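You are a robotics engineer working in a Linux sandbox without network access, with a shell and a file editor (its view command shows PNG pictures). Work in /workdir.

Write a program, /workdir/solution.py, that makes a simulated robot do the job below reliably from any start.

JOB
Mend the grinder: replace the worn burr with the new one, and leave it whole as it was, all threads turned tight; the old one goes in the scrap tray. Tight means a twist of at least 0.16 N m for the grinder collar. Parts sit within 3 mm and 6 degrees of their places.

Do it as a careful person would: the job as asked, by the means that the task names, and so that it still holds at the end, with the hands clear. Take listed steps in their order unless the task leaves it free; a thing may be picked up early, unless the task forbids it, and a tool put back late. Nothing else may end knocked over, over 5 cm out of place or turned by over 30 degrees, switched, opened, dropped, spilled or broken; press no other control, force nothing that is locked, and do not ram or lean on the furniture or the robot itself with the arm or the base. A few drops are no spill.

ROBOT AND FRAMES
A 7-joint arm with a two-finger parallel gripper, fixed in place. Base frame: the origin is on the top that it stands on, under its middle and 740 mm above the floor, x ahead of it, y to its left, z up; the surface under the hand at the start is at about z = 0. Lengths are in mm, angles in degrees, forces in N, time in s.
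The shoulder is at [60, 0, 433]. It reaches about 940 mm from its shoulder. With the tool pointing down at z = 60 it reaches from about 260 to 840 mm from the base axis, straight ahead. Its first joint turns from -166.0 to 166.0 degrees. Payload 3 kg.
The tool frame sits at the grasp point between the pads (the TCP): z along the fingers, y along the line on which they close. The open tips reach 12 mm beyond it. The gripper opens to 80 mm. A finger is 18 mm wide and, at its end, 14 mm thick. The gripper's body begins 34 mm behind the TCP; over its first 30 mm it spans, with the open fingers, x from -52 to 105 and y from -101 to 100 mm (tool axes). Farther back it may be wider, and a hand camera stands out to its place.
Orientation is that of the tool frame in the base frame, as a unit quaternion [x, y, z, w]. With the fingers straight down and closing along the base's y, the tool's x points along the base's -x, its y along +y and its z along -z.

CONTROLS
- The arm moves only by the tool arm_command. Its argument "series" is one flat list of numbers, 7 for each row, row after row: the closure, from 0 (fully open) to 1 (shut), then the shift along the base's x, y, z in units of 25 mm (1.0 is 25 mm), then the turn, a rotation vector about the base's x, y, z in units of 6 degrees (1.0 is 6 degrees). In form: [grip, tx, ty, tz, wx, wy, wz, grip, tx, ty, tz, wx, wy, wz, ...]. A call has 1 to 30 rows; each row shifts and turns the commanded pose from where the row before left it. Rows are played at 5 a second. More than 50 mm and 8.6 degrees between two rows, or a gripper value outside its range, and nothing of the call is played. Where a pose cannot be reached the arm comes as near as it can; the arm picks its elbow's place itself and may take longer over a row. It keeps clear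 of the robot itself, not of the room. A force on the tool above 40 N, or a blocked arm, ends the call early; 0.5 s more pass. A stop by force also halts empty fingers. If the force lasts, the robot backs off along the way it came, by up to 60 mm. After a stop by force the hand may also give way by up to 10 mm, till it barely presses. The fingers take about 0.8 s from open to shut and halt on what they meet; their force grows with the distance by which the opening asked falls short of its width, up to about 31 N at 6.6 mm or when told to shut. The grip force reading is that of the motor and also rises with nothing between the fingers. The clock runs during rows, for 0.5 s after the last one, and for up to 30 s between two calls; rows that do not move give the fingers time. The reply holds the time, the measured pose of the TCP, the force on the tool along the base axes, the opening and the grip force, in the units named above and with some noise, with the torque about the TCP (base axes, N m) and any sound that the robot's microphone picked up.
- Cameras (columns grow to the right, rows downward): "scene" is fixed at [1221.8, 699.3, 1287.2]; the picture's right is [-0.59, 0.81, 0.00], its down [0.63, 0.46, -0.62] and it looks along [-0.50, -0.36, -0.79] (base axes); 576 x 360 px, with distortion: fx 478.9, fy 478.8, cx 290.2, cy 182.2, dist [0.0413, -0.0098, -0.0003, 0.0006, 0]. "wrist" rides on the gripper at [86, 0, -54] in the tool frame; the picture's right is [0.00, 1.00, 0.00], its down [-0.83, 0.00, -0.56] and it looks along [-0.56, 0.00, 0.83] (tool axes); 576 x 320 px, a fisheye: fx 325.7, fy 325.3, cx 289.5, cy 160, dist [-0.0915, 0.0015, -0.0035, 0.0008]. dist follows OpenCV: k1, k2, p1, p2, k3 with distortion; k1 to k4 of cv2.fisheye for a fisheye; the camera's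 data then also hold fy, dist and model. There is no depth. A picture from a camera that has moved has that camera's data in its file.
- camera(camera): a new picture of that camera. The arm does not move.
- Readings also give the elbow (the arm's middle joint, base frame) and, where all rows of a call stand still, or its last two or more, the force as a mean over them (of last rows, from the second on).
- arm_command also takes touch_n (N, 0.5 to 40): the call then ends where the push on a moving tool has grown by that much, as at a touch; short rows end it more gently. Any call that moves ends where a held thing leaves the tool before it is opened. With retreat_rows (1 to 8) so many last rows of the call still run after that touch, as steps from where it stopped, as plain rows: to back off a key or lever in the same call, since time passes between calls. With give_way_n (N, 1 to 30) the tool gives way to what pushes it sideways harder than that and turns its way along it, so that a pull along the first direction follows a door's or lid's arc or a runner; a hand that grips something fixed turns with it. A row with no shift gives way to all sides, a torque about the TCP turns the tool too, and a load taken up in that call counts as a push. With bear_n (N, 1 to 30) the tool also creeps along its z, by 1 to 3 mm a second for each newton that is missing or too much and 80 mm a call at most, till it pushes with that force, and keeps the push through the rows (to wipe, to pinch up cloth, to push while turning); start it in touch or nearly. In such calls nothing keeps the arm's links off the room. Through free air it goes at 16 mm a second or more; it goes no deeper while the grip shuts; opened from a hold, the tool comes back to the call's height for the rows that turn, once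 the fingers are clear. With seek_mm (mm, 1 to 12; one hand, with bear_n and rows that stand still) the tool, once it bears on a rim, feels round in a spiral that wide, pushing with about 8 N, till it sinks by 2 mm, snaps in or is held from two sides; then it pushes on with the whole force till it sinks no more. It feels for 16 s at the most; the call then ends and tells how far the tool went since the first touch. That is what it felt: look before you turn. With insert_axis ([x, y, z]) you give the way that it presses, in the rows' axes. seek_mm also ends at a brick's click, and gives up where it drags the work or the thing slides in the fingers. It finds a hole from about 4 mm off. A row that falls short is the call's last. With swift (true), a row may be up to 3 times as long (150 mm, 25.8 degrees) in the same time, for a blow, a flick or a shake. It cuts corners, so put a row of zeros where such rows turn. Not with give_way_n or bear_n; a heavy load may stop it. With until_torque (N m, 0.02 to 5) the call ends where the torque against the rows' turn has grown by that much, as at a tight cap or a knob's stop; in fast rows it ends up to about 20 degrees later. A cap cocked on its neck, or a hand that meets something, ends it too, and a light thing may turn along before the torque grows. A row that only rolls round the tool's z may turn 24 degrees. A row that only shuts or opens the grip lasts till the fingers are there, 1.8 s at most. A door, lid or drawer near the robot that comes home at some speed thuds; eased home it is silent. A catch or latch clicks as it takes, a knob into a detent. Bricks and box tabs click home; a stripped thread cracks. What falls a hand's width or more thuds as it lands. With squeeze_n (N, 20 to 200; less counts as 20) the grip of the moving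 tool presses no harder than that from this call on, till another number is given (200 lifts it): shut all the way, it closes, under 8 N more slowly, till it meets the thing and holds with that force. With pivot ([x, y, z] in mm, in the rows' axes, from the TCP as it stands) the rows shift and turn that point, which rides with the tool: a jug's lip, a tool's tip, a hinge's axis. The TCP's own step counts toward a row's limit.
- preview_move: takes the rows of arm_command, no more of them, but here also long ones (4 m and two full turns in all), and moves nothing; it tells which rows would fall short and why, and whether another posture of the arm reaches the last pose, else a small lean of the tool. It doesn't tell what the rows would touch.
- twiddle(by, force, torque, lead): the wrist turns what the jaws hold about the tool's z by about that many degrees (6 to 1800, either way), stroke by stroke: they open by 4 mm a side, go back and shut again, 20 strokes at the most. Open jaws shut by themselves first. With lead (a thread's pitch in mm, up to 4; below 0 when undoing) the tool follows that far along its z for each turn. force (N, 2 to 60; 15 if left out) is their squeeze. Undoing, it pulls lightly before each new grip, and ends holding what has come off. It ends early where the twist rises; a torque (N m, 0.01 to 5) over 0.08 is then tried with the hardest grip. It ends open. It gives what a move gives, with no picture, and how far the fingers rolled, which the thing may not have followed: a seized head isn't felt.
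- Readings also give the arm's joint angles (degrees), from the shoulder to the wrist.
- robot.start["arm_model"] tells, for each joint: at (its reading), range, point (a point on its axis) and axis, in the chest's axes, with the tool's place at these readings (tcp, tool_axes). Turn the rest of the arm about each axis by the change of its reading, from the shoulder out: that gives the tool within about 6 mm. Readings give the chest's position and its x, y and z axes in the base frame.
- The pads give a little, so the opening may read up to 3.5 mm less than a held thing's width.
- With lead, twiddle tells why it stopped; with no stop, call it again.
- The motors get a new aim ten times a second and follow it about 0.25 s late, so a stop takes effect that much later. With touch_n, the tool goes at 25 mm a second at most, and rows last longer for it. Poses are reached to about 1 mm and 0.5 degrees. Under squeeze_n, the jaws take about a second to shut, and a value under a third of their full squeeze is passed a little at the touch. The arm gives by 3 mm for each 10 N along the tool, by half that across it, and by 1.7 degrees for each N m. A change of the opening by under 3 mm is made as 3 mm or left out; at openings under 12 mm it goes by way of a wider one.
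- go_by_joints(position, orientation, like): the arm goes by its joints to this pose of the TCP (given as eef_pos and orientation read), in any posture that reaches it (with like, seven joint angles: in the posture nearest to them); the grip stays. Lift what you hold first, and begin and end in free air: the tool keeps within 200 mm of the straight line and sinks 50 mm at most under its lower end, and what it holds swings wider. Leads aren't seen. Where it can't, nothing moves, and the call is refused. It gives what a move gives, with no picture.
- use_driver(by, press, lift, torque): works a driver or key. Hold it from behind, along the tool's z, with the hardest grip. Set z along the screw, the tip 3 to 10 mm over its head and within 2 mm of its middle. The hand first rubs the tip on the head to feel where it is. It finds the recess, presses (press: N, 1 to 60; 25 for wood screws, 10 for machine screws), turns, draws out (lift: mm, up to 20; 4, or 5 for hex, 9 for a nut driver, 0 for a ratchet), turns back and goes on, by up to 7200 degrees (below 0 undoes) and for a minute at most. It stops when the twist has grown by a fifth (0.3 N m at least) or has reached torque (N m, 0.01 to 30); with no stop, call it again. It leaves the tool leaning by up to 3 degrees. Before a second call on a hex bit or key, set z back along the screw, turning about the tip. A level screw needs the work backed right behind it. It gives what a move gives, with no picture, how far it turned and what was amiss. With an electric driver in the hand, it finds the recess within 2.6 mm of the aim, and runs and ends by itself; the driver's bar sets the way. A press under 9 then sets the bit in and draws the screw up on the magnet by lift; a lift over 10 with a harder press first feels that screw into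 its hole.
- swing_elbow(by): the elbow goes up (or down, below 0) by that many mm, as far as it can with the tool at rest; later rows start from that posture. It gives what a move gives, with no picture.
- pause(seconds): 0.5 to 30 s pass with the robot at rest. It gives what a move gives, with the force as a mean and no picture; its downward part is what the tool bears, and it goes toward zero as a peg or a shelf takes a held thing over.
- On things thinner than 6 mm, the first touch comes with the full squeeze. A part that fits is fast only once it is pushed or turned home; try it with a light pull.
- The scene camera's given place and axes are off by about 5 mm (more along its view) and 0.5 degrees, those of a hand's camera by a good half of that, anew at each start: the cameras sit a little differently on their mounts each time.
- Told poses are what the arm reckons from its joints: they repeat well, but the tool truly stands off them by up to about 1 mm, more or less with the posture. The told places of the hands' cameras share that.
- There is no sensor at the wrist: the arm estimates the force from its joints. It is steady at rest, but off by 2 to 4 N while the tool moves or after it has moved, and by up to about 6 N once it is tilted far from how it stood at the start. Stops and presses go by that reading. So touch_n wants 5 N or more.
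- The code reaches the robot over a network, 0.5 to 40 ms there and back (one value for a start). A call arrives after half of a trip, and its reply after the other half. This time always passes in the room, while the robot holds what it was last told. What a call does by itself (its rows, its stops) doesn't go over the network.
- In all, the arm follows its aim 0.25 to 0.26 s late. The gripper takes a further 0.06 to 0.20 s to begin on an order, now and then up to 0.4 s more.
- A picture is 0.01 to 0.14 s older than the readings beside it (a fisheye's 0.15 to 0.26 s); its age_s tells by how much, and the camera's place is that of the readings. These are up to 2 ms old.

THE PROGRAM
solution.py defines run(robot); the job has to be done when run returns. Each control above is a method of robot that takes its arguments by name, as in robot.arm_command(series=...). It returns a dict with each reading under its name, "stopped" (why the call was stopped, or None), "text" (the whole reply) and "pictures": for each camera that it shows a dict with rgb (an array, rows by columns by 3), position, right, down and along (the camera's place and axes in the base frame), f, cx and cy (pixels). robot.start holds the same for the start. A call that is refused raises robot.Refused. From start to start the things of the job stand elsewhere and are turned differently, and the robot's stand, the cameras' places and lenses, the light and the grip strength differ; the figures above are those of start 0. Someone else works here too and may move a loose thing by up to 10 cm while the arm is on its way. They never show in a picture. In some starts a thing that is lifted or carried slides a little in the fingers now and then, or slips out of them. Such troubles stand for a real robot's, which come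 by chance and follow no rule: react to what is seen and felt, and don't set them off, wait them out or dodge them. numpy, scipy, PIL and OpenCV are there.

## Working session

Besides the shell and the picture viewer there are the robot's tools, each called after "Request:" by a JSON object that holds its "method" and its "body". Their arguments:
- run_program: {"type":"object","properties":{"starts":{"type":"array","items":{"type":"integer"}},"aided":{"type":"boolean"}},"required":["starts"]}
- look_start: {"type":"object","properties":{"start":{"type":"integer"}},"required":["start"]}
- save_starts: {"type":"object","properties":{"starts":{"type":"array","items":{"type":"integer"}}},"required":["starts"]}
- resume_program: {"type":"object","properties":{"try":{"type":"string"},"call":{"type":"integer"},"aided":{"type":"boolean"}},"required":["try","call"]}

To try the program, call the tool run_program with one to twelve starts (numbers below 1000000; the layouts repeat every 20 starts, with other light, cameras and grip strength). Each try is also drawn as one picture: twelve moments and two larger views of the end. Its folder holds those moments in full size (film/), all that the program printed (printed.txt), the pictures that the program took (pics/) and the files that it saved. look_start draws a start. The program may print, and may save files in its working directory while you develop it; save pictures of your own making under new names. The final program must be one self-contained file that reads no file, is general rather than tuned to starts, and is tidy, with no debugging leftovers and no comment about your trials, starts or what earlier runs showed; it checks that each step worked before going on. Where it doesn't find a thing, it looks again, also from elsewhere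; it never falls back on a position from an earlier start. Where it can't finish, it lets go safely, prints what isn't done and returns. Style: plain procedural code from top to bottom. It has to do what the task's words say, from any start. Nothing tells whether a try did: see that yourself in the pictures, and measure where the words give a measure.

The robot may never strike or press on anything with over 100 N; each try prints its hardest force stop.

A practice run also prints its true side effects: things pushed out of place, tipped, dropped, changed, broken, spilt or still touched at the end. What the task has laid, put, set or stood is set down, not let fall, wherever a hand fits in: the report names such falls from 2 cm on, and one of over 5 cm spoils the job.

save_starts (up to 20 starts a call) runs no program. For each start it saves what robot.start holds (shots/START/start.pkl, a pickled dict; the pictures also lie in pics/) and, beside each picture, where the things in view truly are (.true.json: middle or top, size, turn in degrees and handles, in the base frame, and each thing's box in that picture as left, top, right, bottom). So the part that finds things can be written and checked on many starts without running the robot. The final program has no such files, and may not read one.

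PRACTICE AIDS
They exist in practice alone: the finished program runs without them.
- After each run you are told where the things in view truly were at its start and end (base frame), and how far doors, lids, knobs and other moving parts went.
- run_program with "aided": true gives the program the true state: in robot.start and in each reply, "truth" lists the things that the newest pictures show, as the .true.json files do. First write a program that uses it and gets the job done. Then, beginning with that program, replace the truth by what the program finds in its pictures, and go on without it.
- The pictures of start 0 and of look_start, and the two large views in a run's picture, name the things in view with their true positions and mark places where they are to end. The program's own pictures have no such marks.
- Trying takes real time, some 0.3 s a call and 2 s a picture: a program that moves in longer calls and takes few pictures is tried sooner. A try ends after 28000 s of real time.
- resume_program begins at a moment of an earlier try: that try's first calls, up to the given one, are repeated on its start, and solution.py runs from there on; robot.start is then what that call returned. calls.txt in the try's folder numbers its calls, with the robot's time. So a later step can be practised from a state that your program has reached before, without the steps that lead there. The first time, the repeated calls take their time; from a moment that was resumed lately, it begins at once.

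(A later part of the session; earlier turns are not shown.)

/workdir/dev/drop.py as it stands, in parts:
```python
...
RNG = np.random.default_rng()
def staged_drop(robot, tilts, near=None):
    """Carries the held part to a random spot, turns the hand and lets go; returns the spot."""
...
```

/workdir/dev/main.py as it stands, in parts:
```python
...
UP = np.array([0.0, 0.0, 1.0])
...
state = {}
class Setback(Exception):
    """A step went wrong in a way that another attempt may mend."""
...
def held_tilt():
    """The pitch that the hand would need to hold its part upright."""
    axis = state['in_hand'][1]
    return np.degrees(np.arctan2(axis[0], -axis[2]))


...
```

```bash
cd /workdir/dev; grep -v straighten ../runs/048_start129/log.txt | cut -c1-205 | sed 's/  */ /g' | head -40
```

```text
[18 408s] pic 3 search ring [ 283.2 -215.7 16.7] lean [-0. -1.3] m 0.76 tilt 179 
[22 432s] pic 4 see ring [ 283.4 -215.1 16.1] lean [-0.1 -0.1] m 0.73 
[26 439s] grip ring [ 283.3 -215.4 13.7 15.1 -0.1 -0.2] err op 44.7 j [-40. 43. -5. 157. -10. -20. -50.]
 [29 441s] arm_command [288.0, -220.1, 167.1] op 2.1 F [0.8, 0.3, 0.3] ['heard: thud', 'stopped in row 6: the held thing left the tool; the commanded pose is now the measured one']
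[29 444s] !!! the ring slipped out of the fingers; trying again
[48 471s] pic 8 search ring [ 287.7 -227.1 16.6] lean [ 1.7 -0.5] m 0.74 tilt 178 TRUE [287.0, -226.0] z[0.0, 16.0] tilt 180
[51 492s] pic 9 see ring [ 288. -226.7 16. ] lean [0.3 0.2] m 0.75 TRUE [287.0, -226.0] z[0.0, 16.0] tilt 180
[55 498s] grip ring [ 288.1 -226.8 13.9 15.1 0.3 0. ] err op 44.4 j [-50. 43. 10. 155. 22. -18. -79.]
[60 504s] pic 10 held ring [ 0.3 -0.6 -2.1] [-0.7 -0. ] change [ 0.2 -0.6 -0. ] at [ 296.4 -250.6 53.8] TRUE [295.0, -250.0] z[38.0, 54.0] tilt 180
[62 510s] down False [ 0.2 -0.3 -0.2] F [-1.4, 2.4, 1.5] [ 295.9 -249.1 -0.1 43.4 0.7 0. ] [-46. 42. 2. 153. 8. -15. -96.]
[65 515s] grip ring [ 296.7 -249.4 17.6 43.3 -33.1 0.3] err op 44.4 j [-110. 55. 33. 148. -17. 3. -110.]
[73 530s] pic 11 held ring [ 2.3 -0.3 -0.3] [32.2 0.1] change [ 0.8 -0.3 -1.5] at [ 617.1 -209.2 63.6] TRUE [610.0, -214.0] z[36.0, 88.0] tilt 96
[75 536s] down False [0.9 0.1 0.9] F [-0.3, 2.0, 0.1] [ 616.9 -208.7 8. 39.5 49.9 0. ] [ 4. 71. -18. 74. -18. 73. -36.]
[78 542s] grip ring [ 610.6 -214.2 23.4 39.3 -0.4 -0.3] err op 43.5 j [-24. 51. 2. 110. -5. 19. -57.]
[84 556s] pic 12 held ring [-8.6 -0.4 0.6] [57.3 0. ] change [-0.7 -0.4 2.1] at [ 297.1 -249.8 58.1] TRUE [291.0, -255.0] z[30.0, 87.0] tilt 84
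[86 561s] down False [-0.2 0.6 -0.1] F [0.0, -0.1, -0.1] [ 289.6 -255.3 9.3 43.4 0.5 0. ] [-38. 42. -18. 150. -45. -16. -50.]
[89 567s] grip ring [ 290.1 -256.1 20.7 43.7 -32.9 0.1] err op 44.1 j [-122. 62. 35. 144. -55. 12. -83.]
[96 585s] pic 13 held ring [-8.9 -0.5 3.4] [47.9 -0. ] change [-0.4 -0.5 -0. ] at [ 275.6 -270.2 42.5] TRUE [276.0, -267.0] z[32.0, 67.0] tilt 21
[98 590s] down False [ 0.3 -0.1 2.1] F [0.0, 0.2, -0.2] [ 278.4 -265.2 -0.9 -111.3 36. -0. ] [-91. 46. 25. 140. 14. 25. 29.]
[120 629s] pic 17 search ring [ 277.7 -275.4 0. ] lean [0. 0.] m 0.76 tilt 0 TRUE [277.0, -275.0] z[0.0, 16.0] tilt 0
[124 654s] pic 18 see ring [ 277.6 -274.7 0. ] lean [0. 0.] m 0.94 TRUE [277.0, -275.0] z[0.0, 16.0] tilt 0
[124 654s] !!! stands ring
[124 654s] !!! real 279 s, cpu 60
```

```bash
cd /workdir/dev; cp main.py main_v48.py; cat > tumble.py <<'E'
TO_DROP = {'collar': (70, 100)}
TO_DROP.update([[('worn burr', (70, 100)), ('new burr', (70, 100)), ('ring', (85, 110)), ('ring', (85, 110))][RNG.integers(4)]])
_pick = pick_up
def pick_up(robot, name):
    _pick(robot, name)
    if name in TO_DROP and abs(held_tilt()) < 6:
        spot = staged_drop(robot, TO_DROP.pop(name))
        if spot is not None:
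            state['where'][name].update(foot=spot, axis=UP, fell=True, lost=True); state['held'] = None
            raise Setback(f'the {name} was dropped on purpose')
E
cat main.py shim.py drop.py tumble.py > ../solution.py
```

```text
(no output)
```

Request:
{"method": "run_program", "body": {"starts": [1,4,6,12,16,5,2,9], "aided": true}}

```text
start 1: the program ran to its end; ended at 945 s after 443 calls; force stops 3, the hardest at 51 N; side effects: none; picture: runs/049_start1/film.png
truly, at the start (base frame, mm): new burr middle [269.0, 221.0, 12.0], turned -95.0 degrees; bean hopper middle [276.0, 403.0, 187.0], turned 45.0 degrees; hopper lid middle [276.0, 403.0, 239.0], turned 45.0 degrees; grinder collar middle [276.0, 403.0, 133.0], turned 45.0 degrees; scrap tray top [481.0, 523.0, 4.0], turned 45.0 degrees
truly, at the end (base frame, mm): new burr middle [269.0, 221.0, 12.0], turned -95.0 degrees; pressure ring middle [448.0, 392.0, 8.0], turned 133.0 degrees; bean hopper middle [106.0, 333.0, 44.0], turned 82.0 degrees; hopper lid middle [386.0, 653.0, 15.0], turned 32.0 degrees; grinder collar middle [349.0, 568.0, 24.0], turned -146.0 degrees; worn burr middle [401.0, 394.0, 12.0], turned 156.0 degrees; scrap tray top [486.0, 527.0, 4.0], turned 46.0 degrees; grinder body middle [294.0, 383.0, 64.0], turned 46.0 degrees; scrap tray middle [486.0, 527.0, 14.0], turned 46.0 degrees; leaflet middle [-2.0, 464.0, 133.0], turned 45.0 degrees
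[135 262s] the collar was dropped on purpose; trying again
[270 576s] the worn burr was dropped on purpose; trying again
[297 634s] the fingers met something beside the worn burr; trying again
[304 643s] the fingers met something beside the worn burr; trying again
[311 652s] the fingers met something beside the worn burr; trying again
[353 736s] the hand met something as it swung round the worn burr; trying again
[389 806s] the hand did not get through; trying again
[392 811s] the hand did not get through; trying again
[395 816s] the hand did not get through; trying again
[398 821s] the hand did not get through; trying again
[402 832s] the hand did not get through; trying again
[403 833s] Giving up: the hand did not get through. Not done: scrap the worn burr, put in the new burr, put back the ring, put back the collar, tighten 
[407 847s] the hand did not get through; trying again
[410 852s] the hand did not get through; trying again
[413 857s] the hand did not get through; trying again
[416 862s] the hand did not get through; trying again
[419 872s] the hand did not get through; trying again
[423 886s] the hand did not get through; trying again
[427 897s] the hand did not get through; trying again
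[431 911s] the hand did not get through; trying again
[435 922s] the hand did not get through; trying again
[439 936s] the hand did not get through; trying again
[443 945s] real 1198 s, cpu 125

start 4: the program ran to its end; ended at 937 s after 488 calls; force stops 1, the hardest at 40 N; side effects: none; picture: runs/049_start4/film.png
truly, at the start (base frame, mm): new burr middle [206.0, 287.0, 12.0], turned -25.0 degrees; bean hopper middle [276.0, 403.0, 187.0], turned 45.0 degrees; hopper lid middle [276.0, 403.0, 239.0], turned 45.0 degrees; grinder collar middle [276.0, 403.0, 133.0], turned 45.0 degrees; scrap tray top [481.0, 523.0, 4.0], turned 45.0 degrees
truly, at the end (base frame, mm): 
[138 252s] the collar was dropped on purpose; trying again
[189 376s] the hand met something as it swung round the collar; trying again
[332 690s] the new burr was dropped on purpose; trying again
[391 787s] the fingers did not close on the ring; trying again
[403 806s] the hand did not get through; trying again
[413 820s] the hand did not get through; trying again
[422 834s] the hand did not get through; trying again
[434 852s] the fingers met something beside the ring; trying again
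[444 867s] the hand did not get through; trying again
[455 884s] the fingers met something beside the ring; trying again
[465 899s] the hand did not get through; trying again
[476 917s] the fingers met something beside the ring; trying again
[486 932s] the hand did not get through; trying again
[487 934s] Giving up: the hand did not get through. Not done: put back the ring, put back the collar, tighten the collar, put back the hopper, put back 
[488 937s] real 1135 s, cpu 136

start 6: the program ran to its end; ended at 843 s after 474 calls; force stops 0; side effects: none; picture: runs/049_start6/film.png
truly, at the start (base frame, mm): new burr middle [288.0, 215.0, 12.0], turned -83.0 degrees; bean hopper middle [311.0, 368.0, 187.0], turned 45.0 degrees; hopper lid middle [311.0, 368.0, 239.0], turned 45.0 degrees; grinder collar middle [311.0, 368.0, 133.0], turned 45.0 degrees; scrap tray top [516.0, 488.0, 4.0], turned 45.0 degrees; leaflet middle [-50.0, 418.0, 133.0], turned 39.0 degrees
truly, at the end (base frame, mm): new burr middle [288.0, 215.0, 12.0], turned -83.0 degrees; pressure ring middle [311.0, 368.0, 132.0], turned 45.0 degrees; bean hopper middle [222.0, 699.0, 44.0], turned -159.0 degrees; hopper lid middle [382.0, 597.0, 15.0], turned 66.0 degrees; grinder collar middle [316.0, 602.0, 29.0], turned -146.0 degrees; worn burr middle [311.0, 368.0, 117.0], turned 45.0 degrees; scrap tray top [516.0, 488.0, 4.0], turned 45.0 degrees; grinder body middle [331.0, 348.0, 64.0], turned 45.0 degrees; scrap tray middle [516.0, 488.0, 14.0], turned 45.0 degrees; leaflet middle [-50.0, 418.0, 133.0], turned 39.0 degrees
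[137 253s] the collar was dropped on purpose; trying again
[218 445s] the collar did not go down into its place; trying again
[231 463s] the collar did not go down into its place; trying again
[245 485s] the collar did not go down into its place; trying again
[258 506s] the collar did not go down into its place; trying again
[273 530s] the collar did not go down into its place; trying again
[287 551s] the collar did not go down into its place; trying again
[300 571s] the collar did not go down into its place; trying again
[315 594s] the collar did not go down into its place; trying again
[330 618s] the collar did not go down into its place; trying again
[331 619s] Giving up: the collar did not go down into its place. Not done: unscrew the collar, put the ring aside, scrap the worn burr, put in the new burr, put back
[343 638s] the collar did not go down into its place; trying again
[356 655s] the collar did not go down into its place; trying again
[370 676s] the collar did not go down into its place; trying again
[383 695s] the collar did not go down into its place; trying again
[398 719s] the collar did not go down into its place; trying again
[412 740s] the collar did not go down into its place; trying again
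[425 760s] the collar did not go down into its place; trying again
[440 784s] the collar did not go down into its place; trying again
[455 809s] the collar did not go down into its place; trying again
[470 834s] the collar did not go down into its place; trying again
[474 843s] real 1190 s, cpu 67

start 12: the program ran to its end; ended at 936 s after 464 calls; force stops 0; side effects: none; picture: runs/049_start12/film.png
truly, at the start (base frame, mm): new burr middle [349.0, 44.0, 12.0], turned -84.0 degrees; bean hopper middle [480.0, 90.0, 187.0], turned 0.0 degrees; hopper lid middle [480.0, 90.0, 239.0], turned 0.0 degrees; grinder collar middle [480.0, 90.0, 133.0], turned 0.0 degrees; scrap tray top [710.0, 30.0, 4.0], turned 0.0 degrees; leaflet middle [279.0, 392.0, 133.0], turned 4.0 degrees
truly, at the end (base frame, mm): bean hopper middle [479.0, 90.0, 187.0], turned 1.0 degrees; hopper lid middle [481.0, 91.0, 239.0], turned 0.0 degrees; grinder collar middle [480.0, 90.0, 133.0], turned -33.0 degrees; worn burr middle [715.0, 30.0, 16.0], turned 6.0 degrees; scrap tray top [713.0, 28.0, 4.0], turned 1.0 degrees; grinder body middle [480.0, 62.0, 64.0], turned 0.0 degrees
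[136 248s] the collar was dropped on purpose; trying again
[275 546s] the new burr was dropped on purpose; trying again
[463 933s] The grinder is mended.
[464 936s] real 1160 s, cpu 106

start 16: the program ran to its end; ended at 945 s after 461 calls; force stops 0; side effects: none; picture: runs/049_start16/film.png
truly, at the start (base frame, mm): new burr middle [282.0, 252.0, 12.0], turned 25.0 degrees; bean hopper middle [276.0, 403.0, 187.0], turned 45.0 degrees; hopper lid middle [276.0, 403.0, 239.0], turned 45.0 degrees; grinder collar middle [276.0, 403.0, 133.0], turned 45.0 degrees; scrap tray top [481.0, 523.0, 4.0], turned 45.0 degrees; grinder body middle [295.0, 384.0, 64.0], turned 45.0 degrees
truly, at the end (base frame, mm): bean hopper middle [275.0, 402.0, 187.0], turned 47.0 degrees; hopper lid middle [275.0, 403.0, 239.0], turned 53.0 degrees; grinder collar middle [275.0, 403.0, 133.0], turned -143.0 degrees; worn burr middle [481.0, 526.0, 16.0], turned 49.0 degrees; scrap tray top [482.0, 523.0, 4.0], turned 45.0 degrees; grinder body middle [295.0, 383.0, 64.0], turned 45.0 degrees
[132 241s] the collar was dropped on purpose; trying again
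[238 488s] the ring was dropped on purpose; trying again
[262 546s] the fingers met something beside the ring; trying again
[460 942s] The grinder is mended.
[461 945s] real 1177 s, cpu 117

start 5: the program ran to its end; ended at 1361 s after 653 calls; force stops 0; side effects: none; picture: runs/049_start5/film.png
truly, at the start (base frame, mm): new burr middle [253.0, 232.0, 12.0], turned 18.0 degrees; bean hopper middle [276.0, 403.0, 187.0], turned 45.0 degrees; hopper lid middle [276.0, 403.0, 239.0], turned 45.0 degrees; grinder collar middle [276.0, 403.0, 133.0], turned 45.0 degrees; scrap tray top [481.0, 523.0, 4.0], turned 45.0 degrees; leaflet middle [-49.0, 502.0, 133.0], turned 44.0 degrees
truly, at the end (base frame, mm): bean hopper middle [276.0, 403.0, 187.0], turned 49.0 degrees; hopper lid middle [276.0, 404.0, 239.0], turned -150.0 degrees; grinder collar middle [276.0, 403.0, 133.0], turned -3.0 degrees; worn burr middle [482.0, 526.0, 16.0], turned 49.0 degrees; scrap tray top [482.0, 523.0, 4.0], turned 46.0 degrees; grinder body middle [295.0, 383.0, 64.0], turned 45.0 degrees
[133 251s] the collar was dropped on purpose; trying again
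[300 620s] the new burr was dropped on purpose; trying again
[334 687s] the fingers met something beside the new burr; trying again
[349 715s] the fingers met something beside the new burr; trying again
[364 741s] the fingers met something beside the new burr; trying again
[404 843s] the fingers met something beside the new burr; trying again
[601 1247s] the lid slipped out of the fingers; trying again
[652 1358s] The grinder is mended.
[653 1361s] real 1536 s, cpu 171

start 2: the program ran to its end; ended at 1549 s after 724 calls; force stops 0; side effects: none; picture: runs/049_start2/film.png
truly, at the start (base frame, mm): new burr middle [181.0, -229.0, 12.0], turned -10.0 degrees; bean hopper middle [403.0, -276.0, 187.0], turned -45.0 degrees; hopper lid middle [403.0, -276.0, 239.0], turned -45.0 degrees; grinder collar middle [403.0, -276.0, 133.0], turned -45.0 degrees; scrap tray top [523.0, -481.0, 4.0], turned -45.0 degrees
truly, at the end (base frame, mm): bean hopper middle [404.0, -275.0, 187.0], turned -42.0 degrees; hopper lid middle [404.0, -276.0, 239.0], turned -47.0 degrees; grinder collar middle [403.0, -275.0, 133.0], turned 56.0 degrees; worn burr middle [520.0, -484.0, 16.0], turned -37.0 degrees; scrap tray top [517.0, -483.0, 4.0], turned -44.0 degrees; grinder body middle [383.0, -295.0, 64.0], turned -46.0 degrees
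[134 247s] the collar was dropped on purpose; trying again
[203 409s] the collar slipped out of the fingers; trying again
[274 576s] the collar slipped out of the fingers; trying again
[322 685s] the collar did not go down into its place; trying again
[349 739s] the collar slipped out of the fingers; trying again
[392 827s] the collar did not go down into its place; trying again
[452 968s] the ring was dropped on purpose; trying again
[723 1546s] The grinder is mended.
[724 1549s] real 1908 s, cpu 220

start 9: the program ran to its end; ended at 1040 s after 511 calls; force stops 0; side effects: none; picture: runs/049_start9/film.png
truly, at the start (base frame, mm): new burr middle [724.0, -279.0, 12.0], turned 70.0 degrees; bean hopper middle [445.0, -219.0, 187.0], turned 135.0 degrees; hopper lid middle [445.0, -219.0, 239.0], turned 135.0 degrees; grinder collar middle [445.0, -219.0, 133.0], turned 135.0 degrees; scrap tray top [325.0, -14.0, 4.0], turned 135.0 degrees; grinder body middle [465.0, -200.0, 64.0], turned 135.0 degrees; leaflet middle [413.0, -596.0, 133.0], turned 141.0 degrees
truly, at the end (base frame, mm): bean hopper middle [445.0, -219.0, 187.0], turned 138.0 degrees; hopper lid middle [446.0, -219.0, 239.0], turned 134.0 degrees; grinder collar middle [445.0, -219.0, 133.0], turned -173.0 degrees; worn burr middle [320.0, -12.0, 16.0], turned 147.0 degrees; scrap tray top [325.0, -14.0, 4.0], turned 135.0 degrees; grinder body middle [465.0, -200.0, 64.0], turned 134.0 degrees
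[146 267s] the collar was dropped on purpose; trying again
[259 520s] the ring was dropped on purpose; trying again
[386 777s] the fingers met something beside the ring; trying again
[510 1036s] The grinder is mended.
[511 1040s] real 1306 s, cpu 129
```

```bash
cd /workdir/dev; ls ../runs | tail -12; grep -v straighten ../runs/049_start4/log.txt | cut -c1-205 | sed 's/  */ /g' | tail -70
```

```text
045_start129
046_start129
047_start129
048_start129
049_start1
049_start12
049_start16
049_start2
049_start4
049_start5
049_start6
049_start9
[242 514s] down False [-0.1 0.3 0.5] F [1.3, -0.5, 0.8] [319.3 548.8 27.4 34.4 36. -0. ] [55. 66. 7. 72. 8. 75. 21.]
[264 548s] pic 35 search collar [334.9 560.8 0. ] lean [0. 0.] m 0.79 tilt 0 TRUE [336.0, 561.0] z[0.0, 47.0] tilt 0
[267 577s] pic 36 see collar [335.4 561.2 0. ] lean [0. 0.] m 0.83 TRUE [336.0, 561.0] z[0.0, 47.0] tilt 0
[272 585s] pic 37 see ring [275.1 402.9 124. ] lean [0. 0.] m 0.91 TRUE [276.0, 403.0] z[124.0, 140.0] tilt 0
[276 592s] grip ring [275.5 403.4 139. 106.8 -0.2 -0.1] err op 44.9 j [ 61. 22. 0. 144. -1. 14. -44.]
[282 602s] pic 38 held ring [ 0.6 0.2 15. ] [-0.2 -0. ] change [0.1 0.2 0. ] at [304.4 252.8 38. ] TRUE [305.0, 253.0] z[38.0, 54.0] tilt 0
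[284 607s] down False [ 0.2 0.1 -0.1] F [0.7, -1.4, 0.3] [305.4 253.7 1. 75.9 -0.2 -0. ] [ 44. 42. 3. 152. 7. -14. -36.]
[289 612s] pic 39 see ring [305.1 253.5 0. ] lean [0. 0.] m 0.93 TRUE [306.0, 253.0] z[0.0, 16.0] tilt 0
[292 617s] pic 40 see worn burr [275. 403.3 105. ] lean [0. 0.] m 0.87 TRUE [276.0, 403.0] z[105.0, 129.0] tilt 0
[296 623s] grip worn burr [274.8 403. 133.8 107.2 -0. 0.2] err op 41.3 j [ 62. 22. 0. 144. -0. 14. -45.]
[301 631s] tray (array([479.6, 525.9, 4. ]), np.float64(1.1390474406941073))
[304 635s] pic 42 held worn burr [-0.6 0.3 28.8] [-0. 0.] change [-0.4 0.3 -0. ] at [479.4 525. 42.1] TRUE [480.0, 524.0] z[42.0, 66.0] tilt 0
[306 640s] down False [ 0.2 -0.6 0. ] F [2.2, -1.6, 0.4] [480.1 525.4 18.8 111.4 -0. 0. ] [ 51. 59. 0. 89. -0. 32. -59.]
[311 646s] pic 43 see worn burr [480.1 524.7 4. ] lean [0. 0.] m 0.87 TRUE [481.0, 525.0] z[4.0, 28.0] tilt 0
[315 652s] pic 45 see seat [275.4 402.1 105. ] lean [0. 0.] m 0.87 
[318 656s] pic 46 see new burr [205.5 286.7 0. ] lean [0. 0.] m 0.74 TRUE [206.0, 287.0] z[0.0, 24.0] tilt 0
[322 663s] grip new burr [205.3 286.3 28.4 92.8 -0.1 -0.2] err op 41.3 j [ 63. 39. -0. 158. 0. -17. -30.]
[329 675s] staged drop new burr tilt 70 [365.1 463.3 0. ]
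[332 690s] !!! the new burr was dropped on purpose; trying again
[350 718s] pic 50 search new burr [390.2 479.5 0. ] lean [0. 0.] m 0.70 tilt 0 TRUE [391.0, 480.0] z[0.0, 24.0] tilt 180
[353 731s] pic 51 see new burr [390.5 479.6 0. ] lean [0. 0.] m 0.66 TRUE [391.0, 480.0] z[0.0, 24.0] tilt 180
[358 738s] pic 52 see seat [275. 402.7 105. ] lean [0. 0.] m 0.88 
[363 746s] pic 53 see new burr [390.5 479.6 0. ] lean [0. 0.] m 0.67 TRUE [391.0, 480.0] z[0.0, 24.0] tilt 180
[367 752s] grip new burr [390.1 479.5 28.1 220. 0.2 0.1] err op 41.0 j [ 54. 50. 1. 112. -4. 18. -162.]
[373 762s] pic 54 held new burr [-0.4 0.1 28.1] [ 0.2 -0. ] change [-0.7 0.1 -0. ] at [274.3 403.7 142.6] TRUE [275.0, 403.0] z[143.0, 167.0] tilt 180
[375 768s] down False [ 0.3 0.7 -0. ] F [1.1, -0.7, 0.3] [275.3 402.4 124.9 106.9 0.2 -0. ] [ 61. 22. 1. 144. -2. 14. -44.]
[380 772s] pic 55 see new burr [275.2 402.6 105. ] lean [0. 0.] m 0.94 
[383 775s] pic 56 see new burr [275.5 403.1 105. ] lean [0. 0.] m 0.91 
[386 779s] pic 57 see ring [305.1 253.2 0. ] lean [0. 0.] m 0.94 
[391 787s] !!! the fingers did not close on the ring; trying again
[395 793s] pic 58 see new burr [275.3 402.4 105. ] lean [0. 0.] m 0.92 
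[398 797s] pic 59 see ring [237.1 296. 0. ] lean [0. 0.] m 0.92 
[401 802s] pic 60 see ring [237.6 297.2 0. ] lean [0. 0.] m 0.91 
[403 806s] stop {'rest': 1, 'step': 5, 'touch_n': 12} [-0.6 1. 9.2 -0.1 0.1 -0.2]
[403 806s] !!! the hand did not get through; trying again
[408 813s] pic 61 see new burr [275.5 402.2 105. ] lean [0. 0.] m 0.87 TRUE [276.0, 402.0] z[105.0, 129.0] tilt 180
[411 817s] pic 62 see ring [237.3 296.6 0. ] lean [0. 0.] m 0.90 TRUE [238.0, 297.0] z[0.0, 16.0] tilt 0
[413 820s] stop {'rest': 1, 'step': 5, 'touch_n': 12} [ 0.3 0.6 8.4 0.1 -0.6 -0.1]
[413 820s] !!! the hand did not get through; trying again
[417 826s] pic 63 see new burr [275.4 402.5 105. ] lean [0. 0.] m 0.91 TRUE [276.0, 402.0] z[105.0, 129.0] tilt 180
[420 830s] pic 64 see ring [237.4 296.9 0. ] lean [0. 0.] m 0.86 TRUE [238.0, 297.0] z[0.0, 16.0] tilt 0
 [422 832s] arm_command [237.6, 296.6, 55.7] op 65.8 F [1.1, -1.0, -0.7] ['stopped in row 8: the force on the tool passed its limit at 40 N (the readings are from after the stop); the commanded pose is 
[422 834s] stop {'rest': 1, 'step': 5, 'touch_n': 12} [ 0.2 -0.3 8.7 0.1 -0.2 0. ]
[422 834s] !!! the hand did not get through; trying again
[427 840s] pic 65 see new burr [275.3 402.7 105. ] lean [0. 0.] m 0.92 TRUE [276.0, 402.0] z[105.0, 129.0] tilt 180
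[431 846s] pic 66 see ring [237.5 296.2 0. ] lean [0. 0.] m 0.93 TRUE [238.0, 297.0] z[0.0, 16.0] tilt 0
[434 852s] stop {'step': 4, 'touch_n': 7} [ 0.8 -2.3 14.8 0.2 -0. -0.1]
[434 852s] !!! the fingers met something beside the ring; trying again
[439 859s] pic 67 see new burr [275.4 402.8 105. ] lean [0. 0.] m 0.91 TRUE [276.0, 402.0] z[105.0, 129.0] tilt 180
[442 863s] pic 68 see ring [237.5 296.6 0. ] lean [0. 0.] m 0.91 TRUE [238.0, 297.0] z[0.0, 16.0] tilt 0
[444 867s] stop {'rest': 1, 'step': 5, 'touch_n': 12} [ 0.2 0.8 8.1 -0.1 -1.2 -0.2]
[444 867s] !!! the hand did not get through; trying again
[448 872s] pic 69 see new burr [275.1 402.7 105. ] lean [0. 0.] m 0.91 TRUE [276.0, 402.0] z[105.0, 129.0] tilt 180
[452 878s] pic 70 see ring [237.5 296.9 0. ] lean [0. 0.] m 0.94 TRUE [238.0, 297.0] z[0.0, 16.0] tilt 0
[455 884s] stop {'step': 4, 'touch_n': 7} [ 0.4 -2.7 14.6 -0.3 -0.3 -0.1]
[455 884s] !!! the fingers met something beside the ring; trying again
[460 891s] pic 71 see new burr [275.2 402.2 105. ] lean [0. 0.] m 0.90 
[463 895s] pic 72 see ring [237.4 297. 0. ] lean [0. 0.] m 0.90 
[465 899s] stop {'rest': 1, 'step': 5, 'touch_n': 12} [ 0.5 0.5 9.2 -0.2 -0.5 -0.1]
[465 899s] !!! the hand did not get through; trying again
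[469 905s] pic 73 see new burr [275.1 402.6 105. ] lean [0. 0.] m 0.95 TRUE [276.0, 402.0] z[105.0, 129.0] tilt 180
[473 911s] pic 74 see ring [237.3 297.1 0. ] lean [0. 0.] m 0.92 TRUE [238.0, 297.0] z[0.0, 16.0] tilt 0
[476 917s] stop {'step': 4, 'touch_n': 7} [ 0.3 -3.2 14.2 0.5 -0.1 -0.4]
[476 917s] !!! the fingers met something beside the ring; trying again
[481 924s] pic 75 see new burr [275.3 402.5 105. ] lean [0. 0.] m 0.92 
[484 929s] pic 76 see ring [237.5 296.8 0. ] lean [0. 0.] m 0.92 
[486 932s] stop {'rest': 1, 'step': 5, 'touch_n': 12} [ 0.3 1.1 8.2 0.2 -1. 0.1]
[486 932s] !!! the hand did not get through; trying again
[487 934s] !!! Giving up: the hand did not get through. Not done: put back the ring, put back the collar, tighten the collar, put back the hopper, put back the lid
[488 937s] !!! real 1135 s, cpu 136
```

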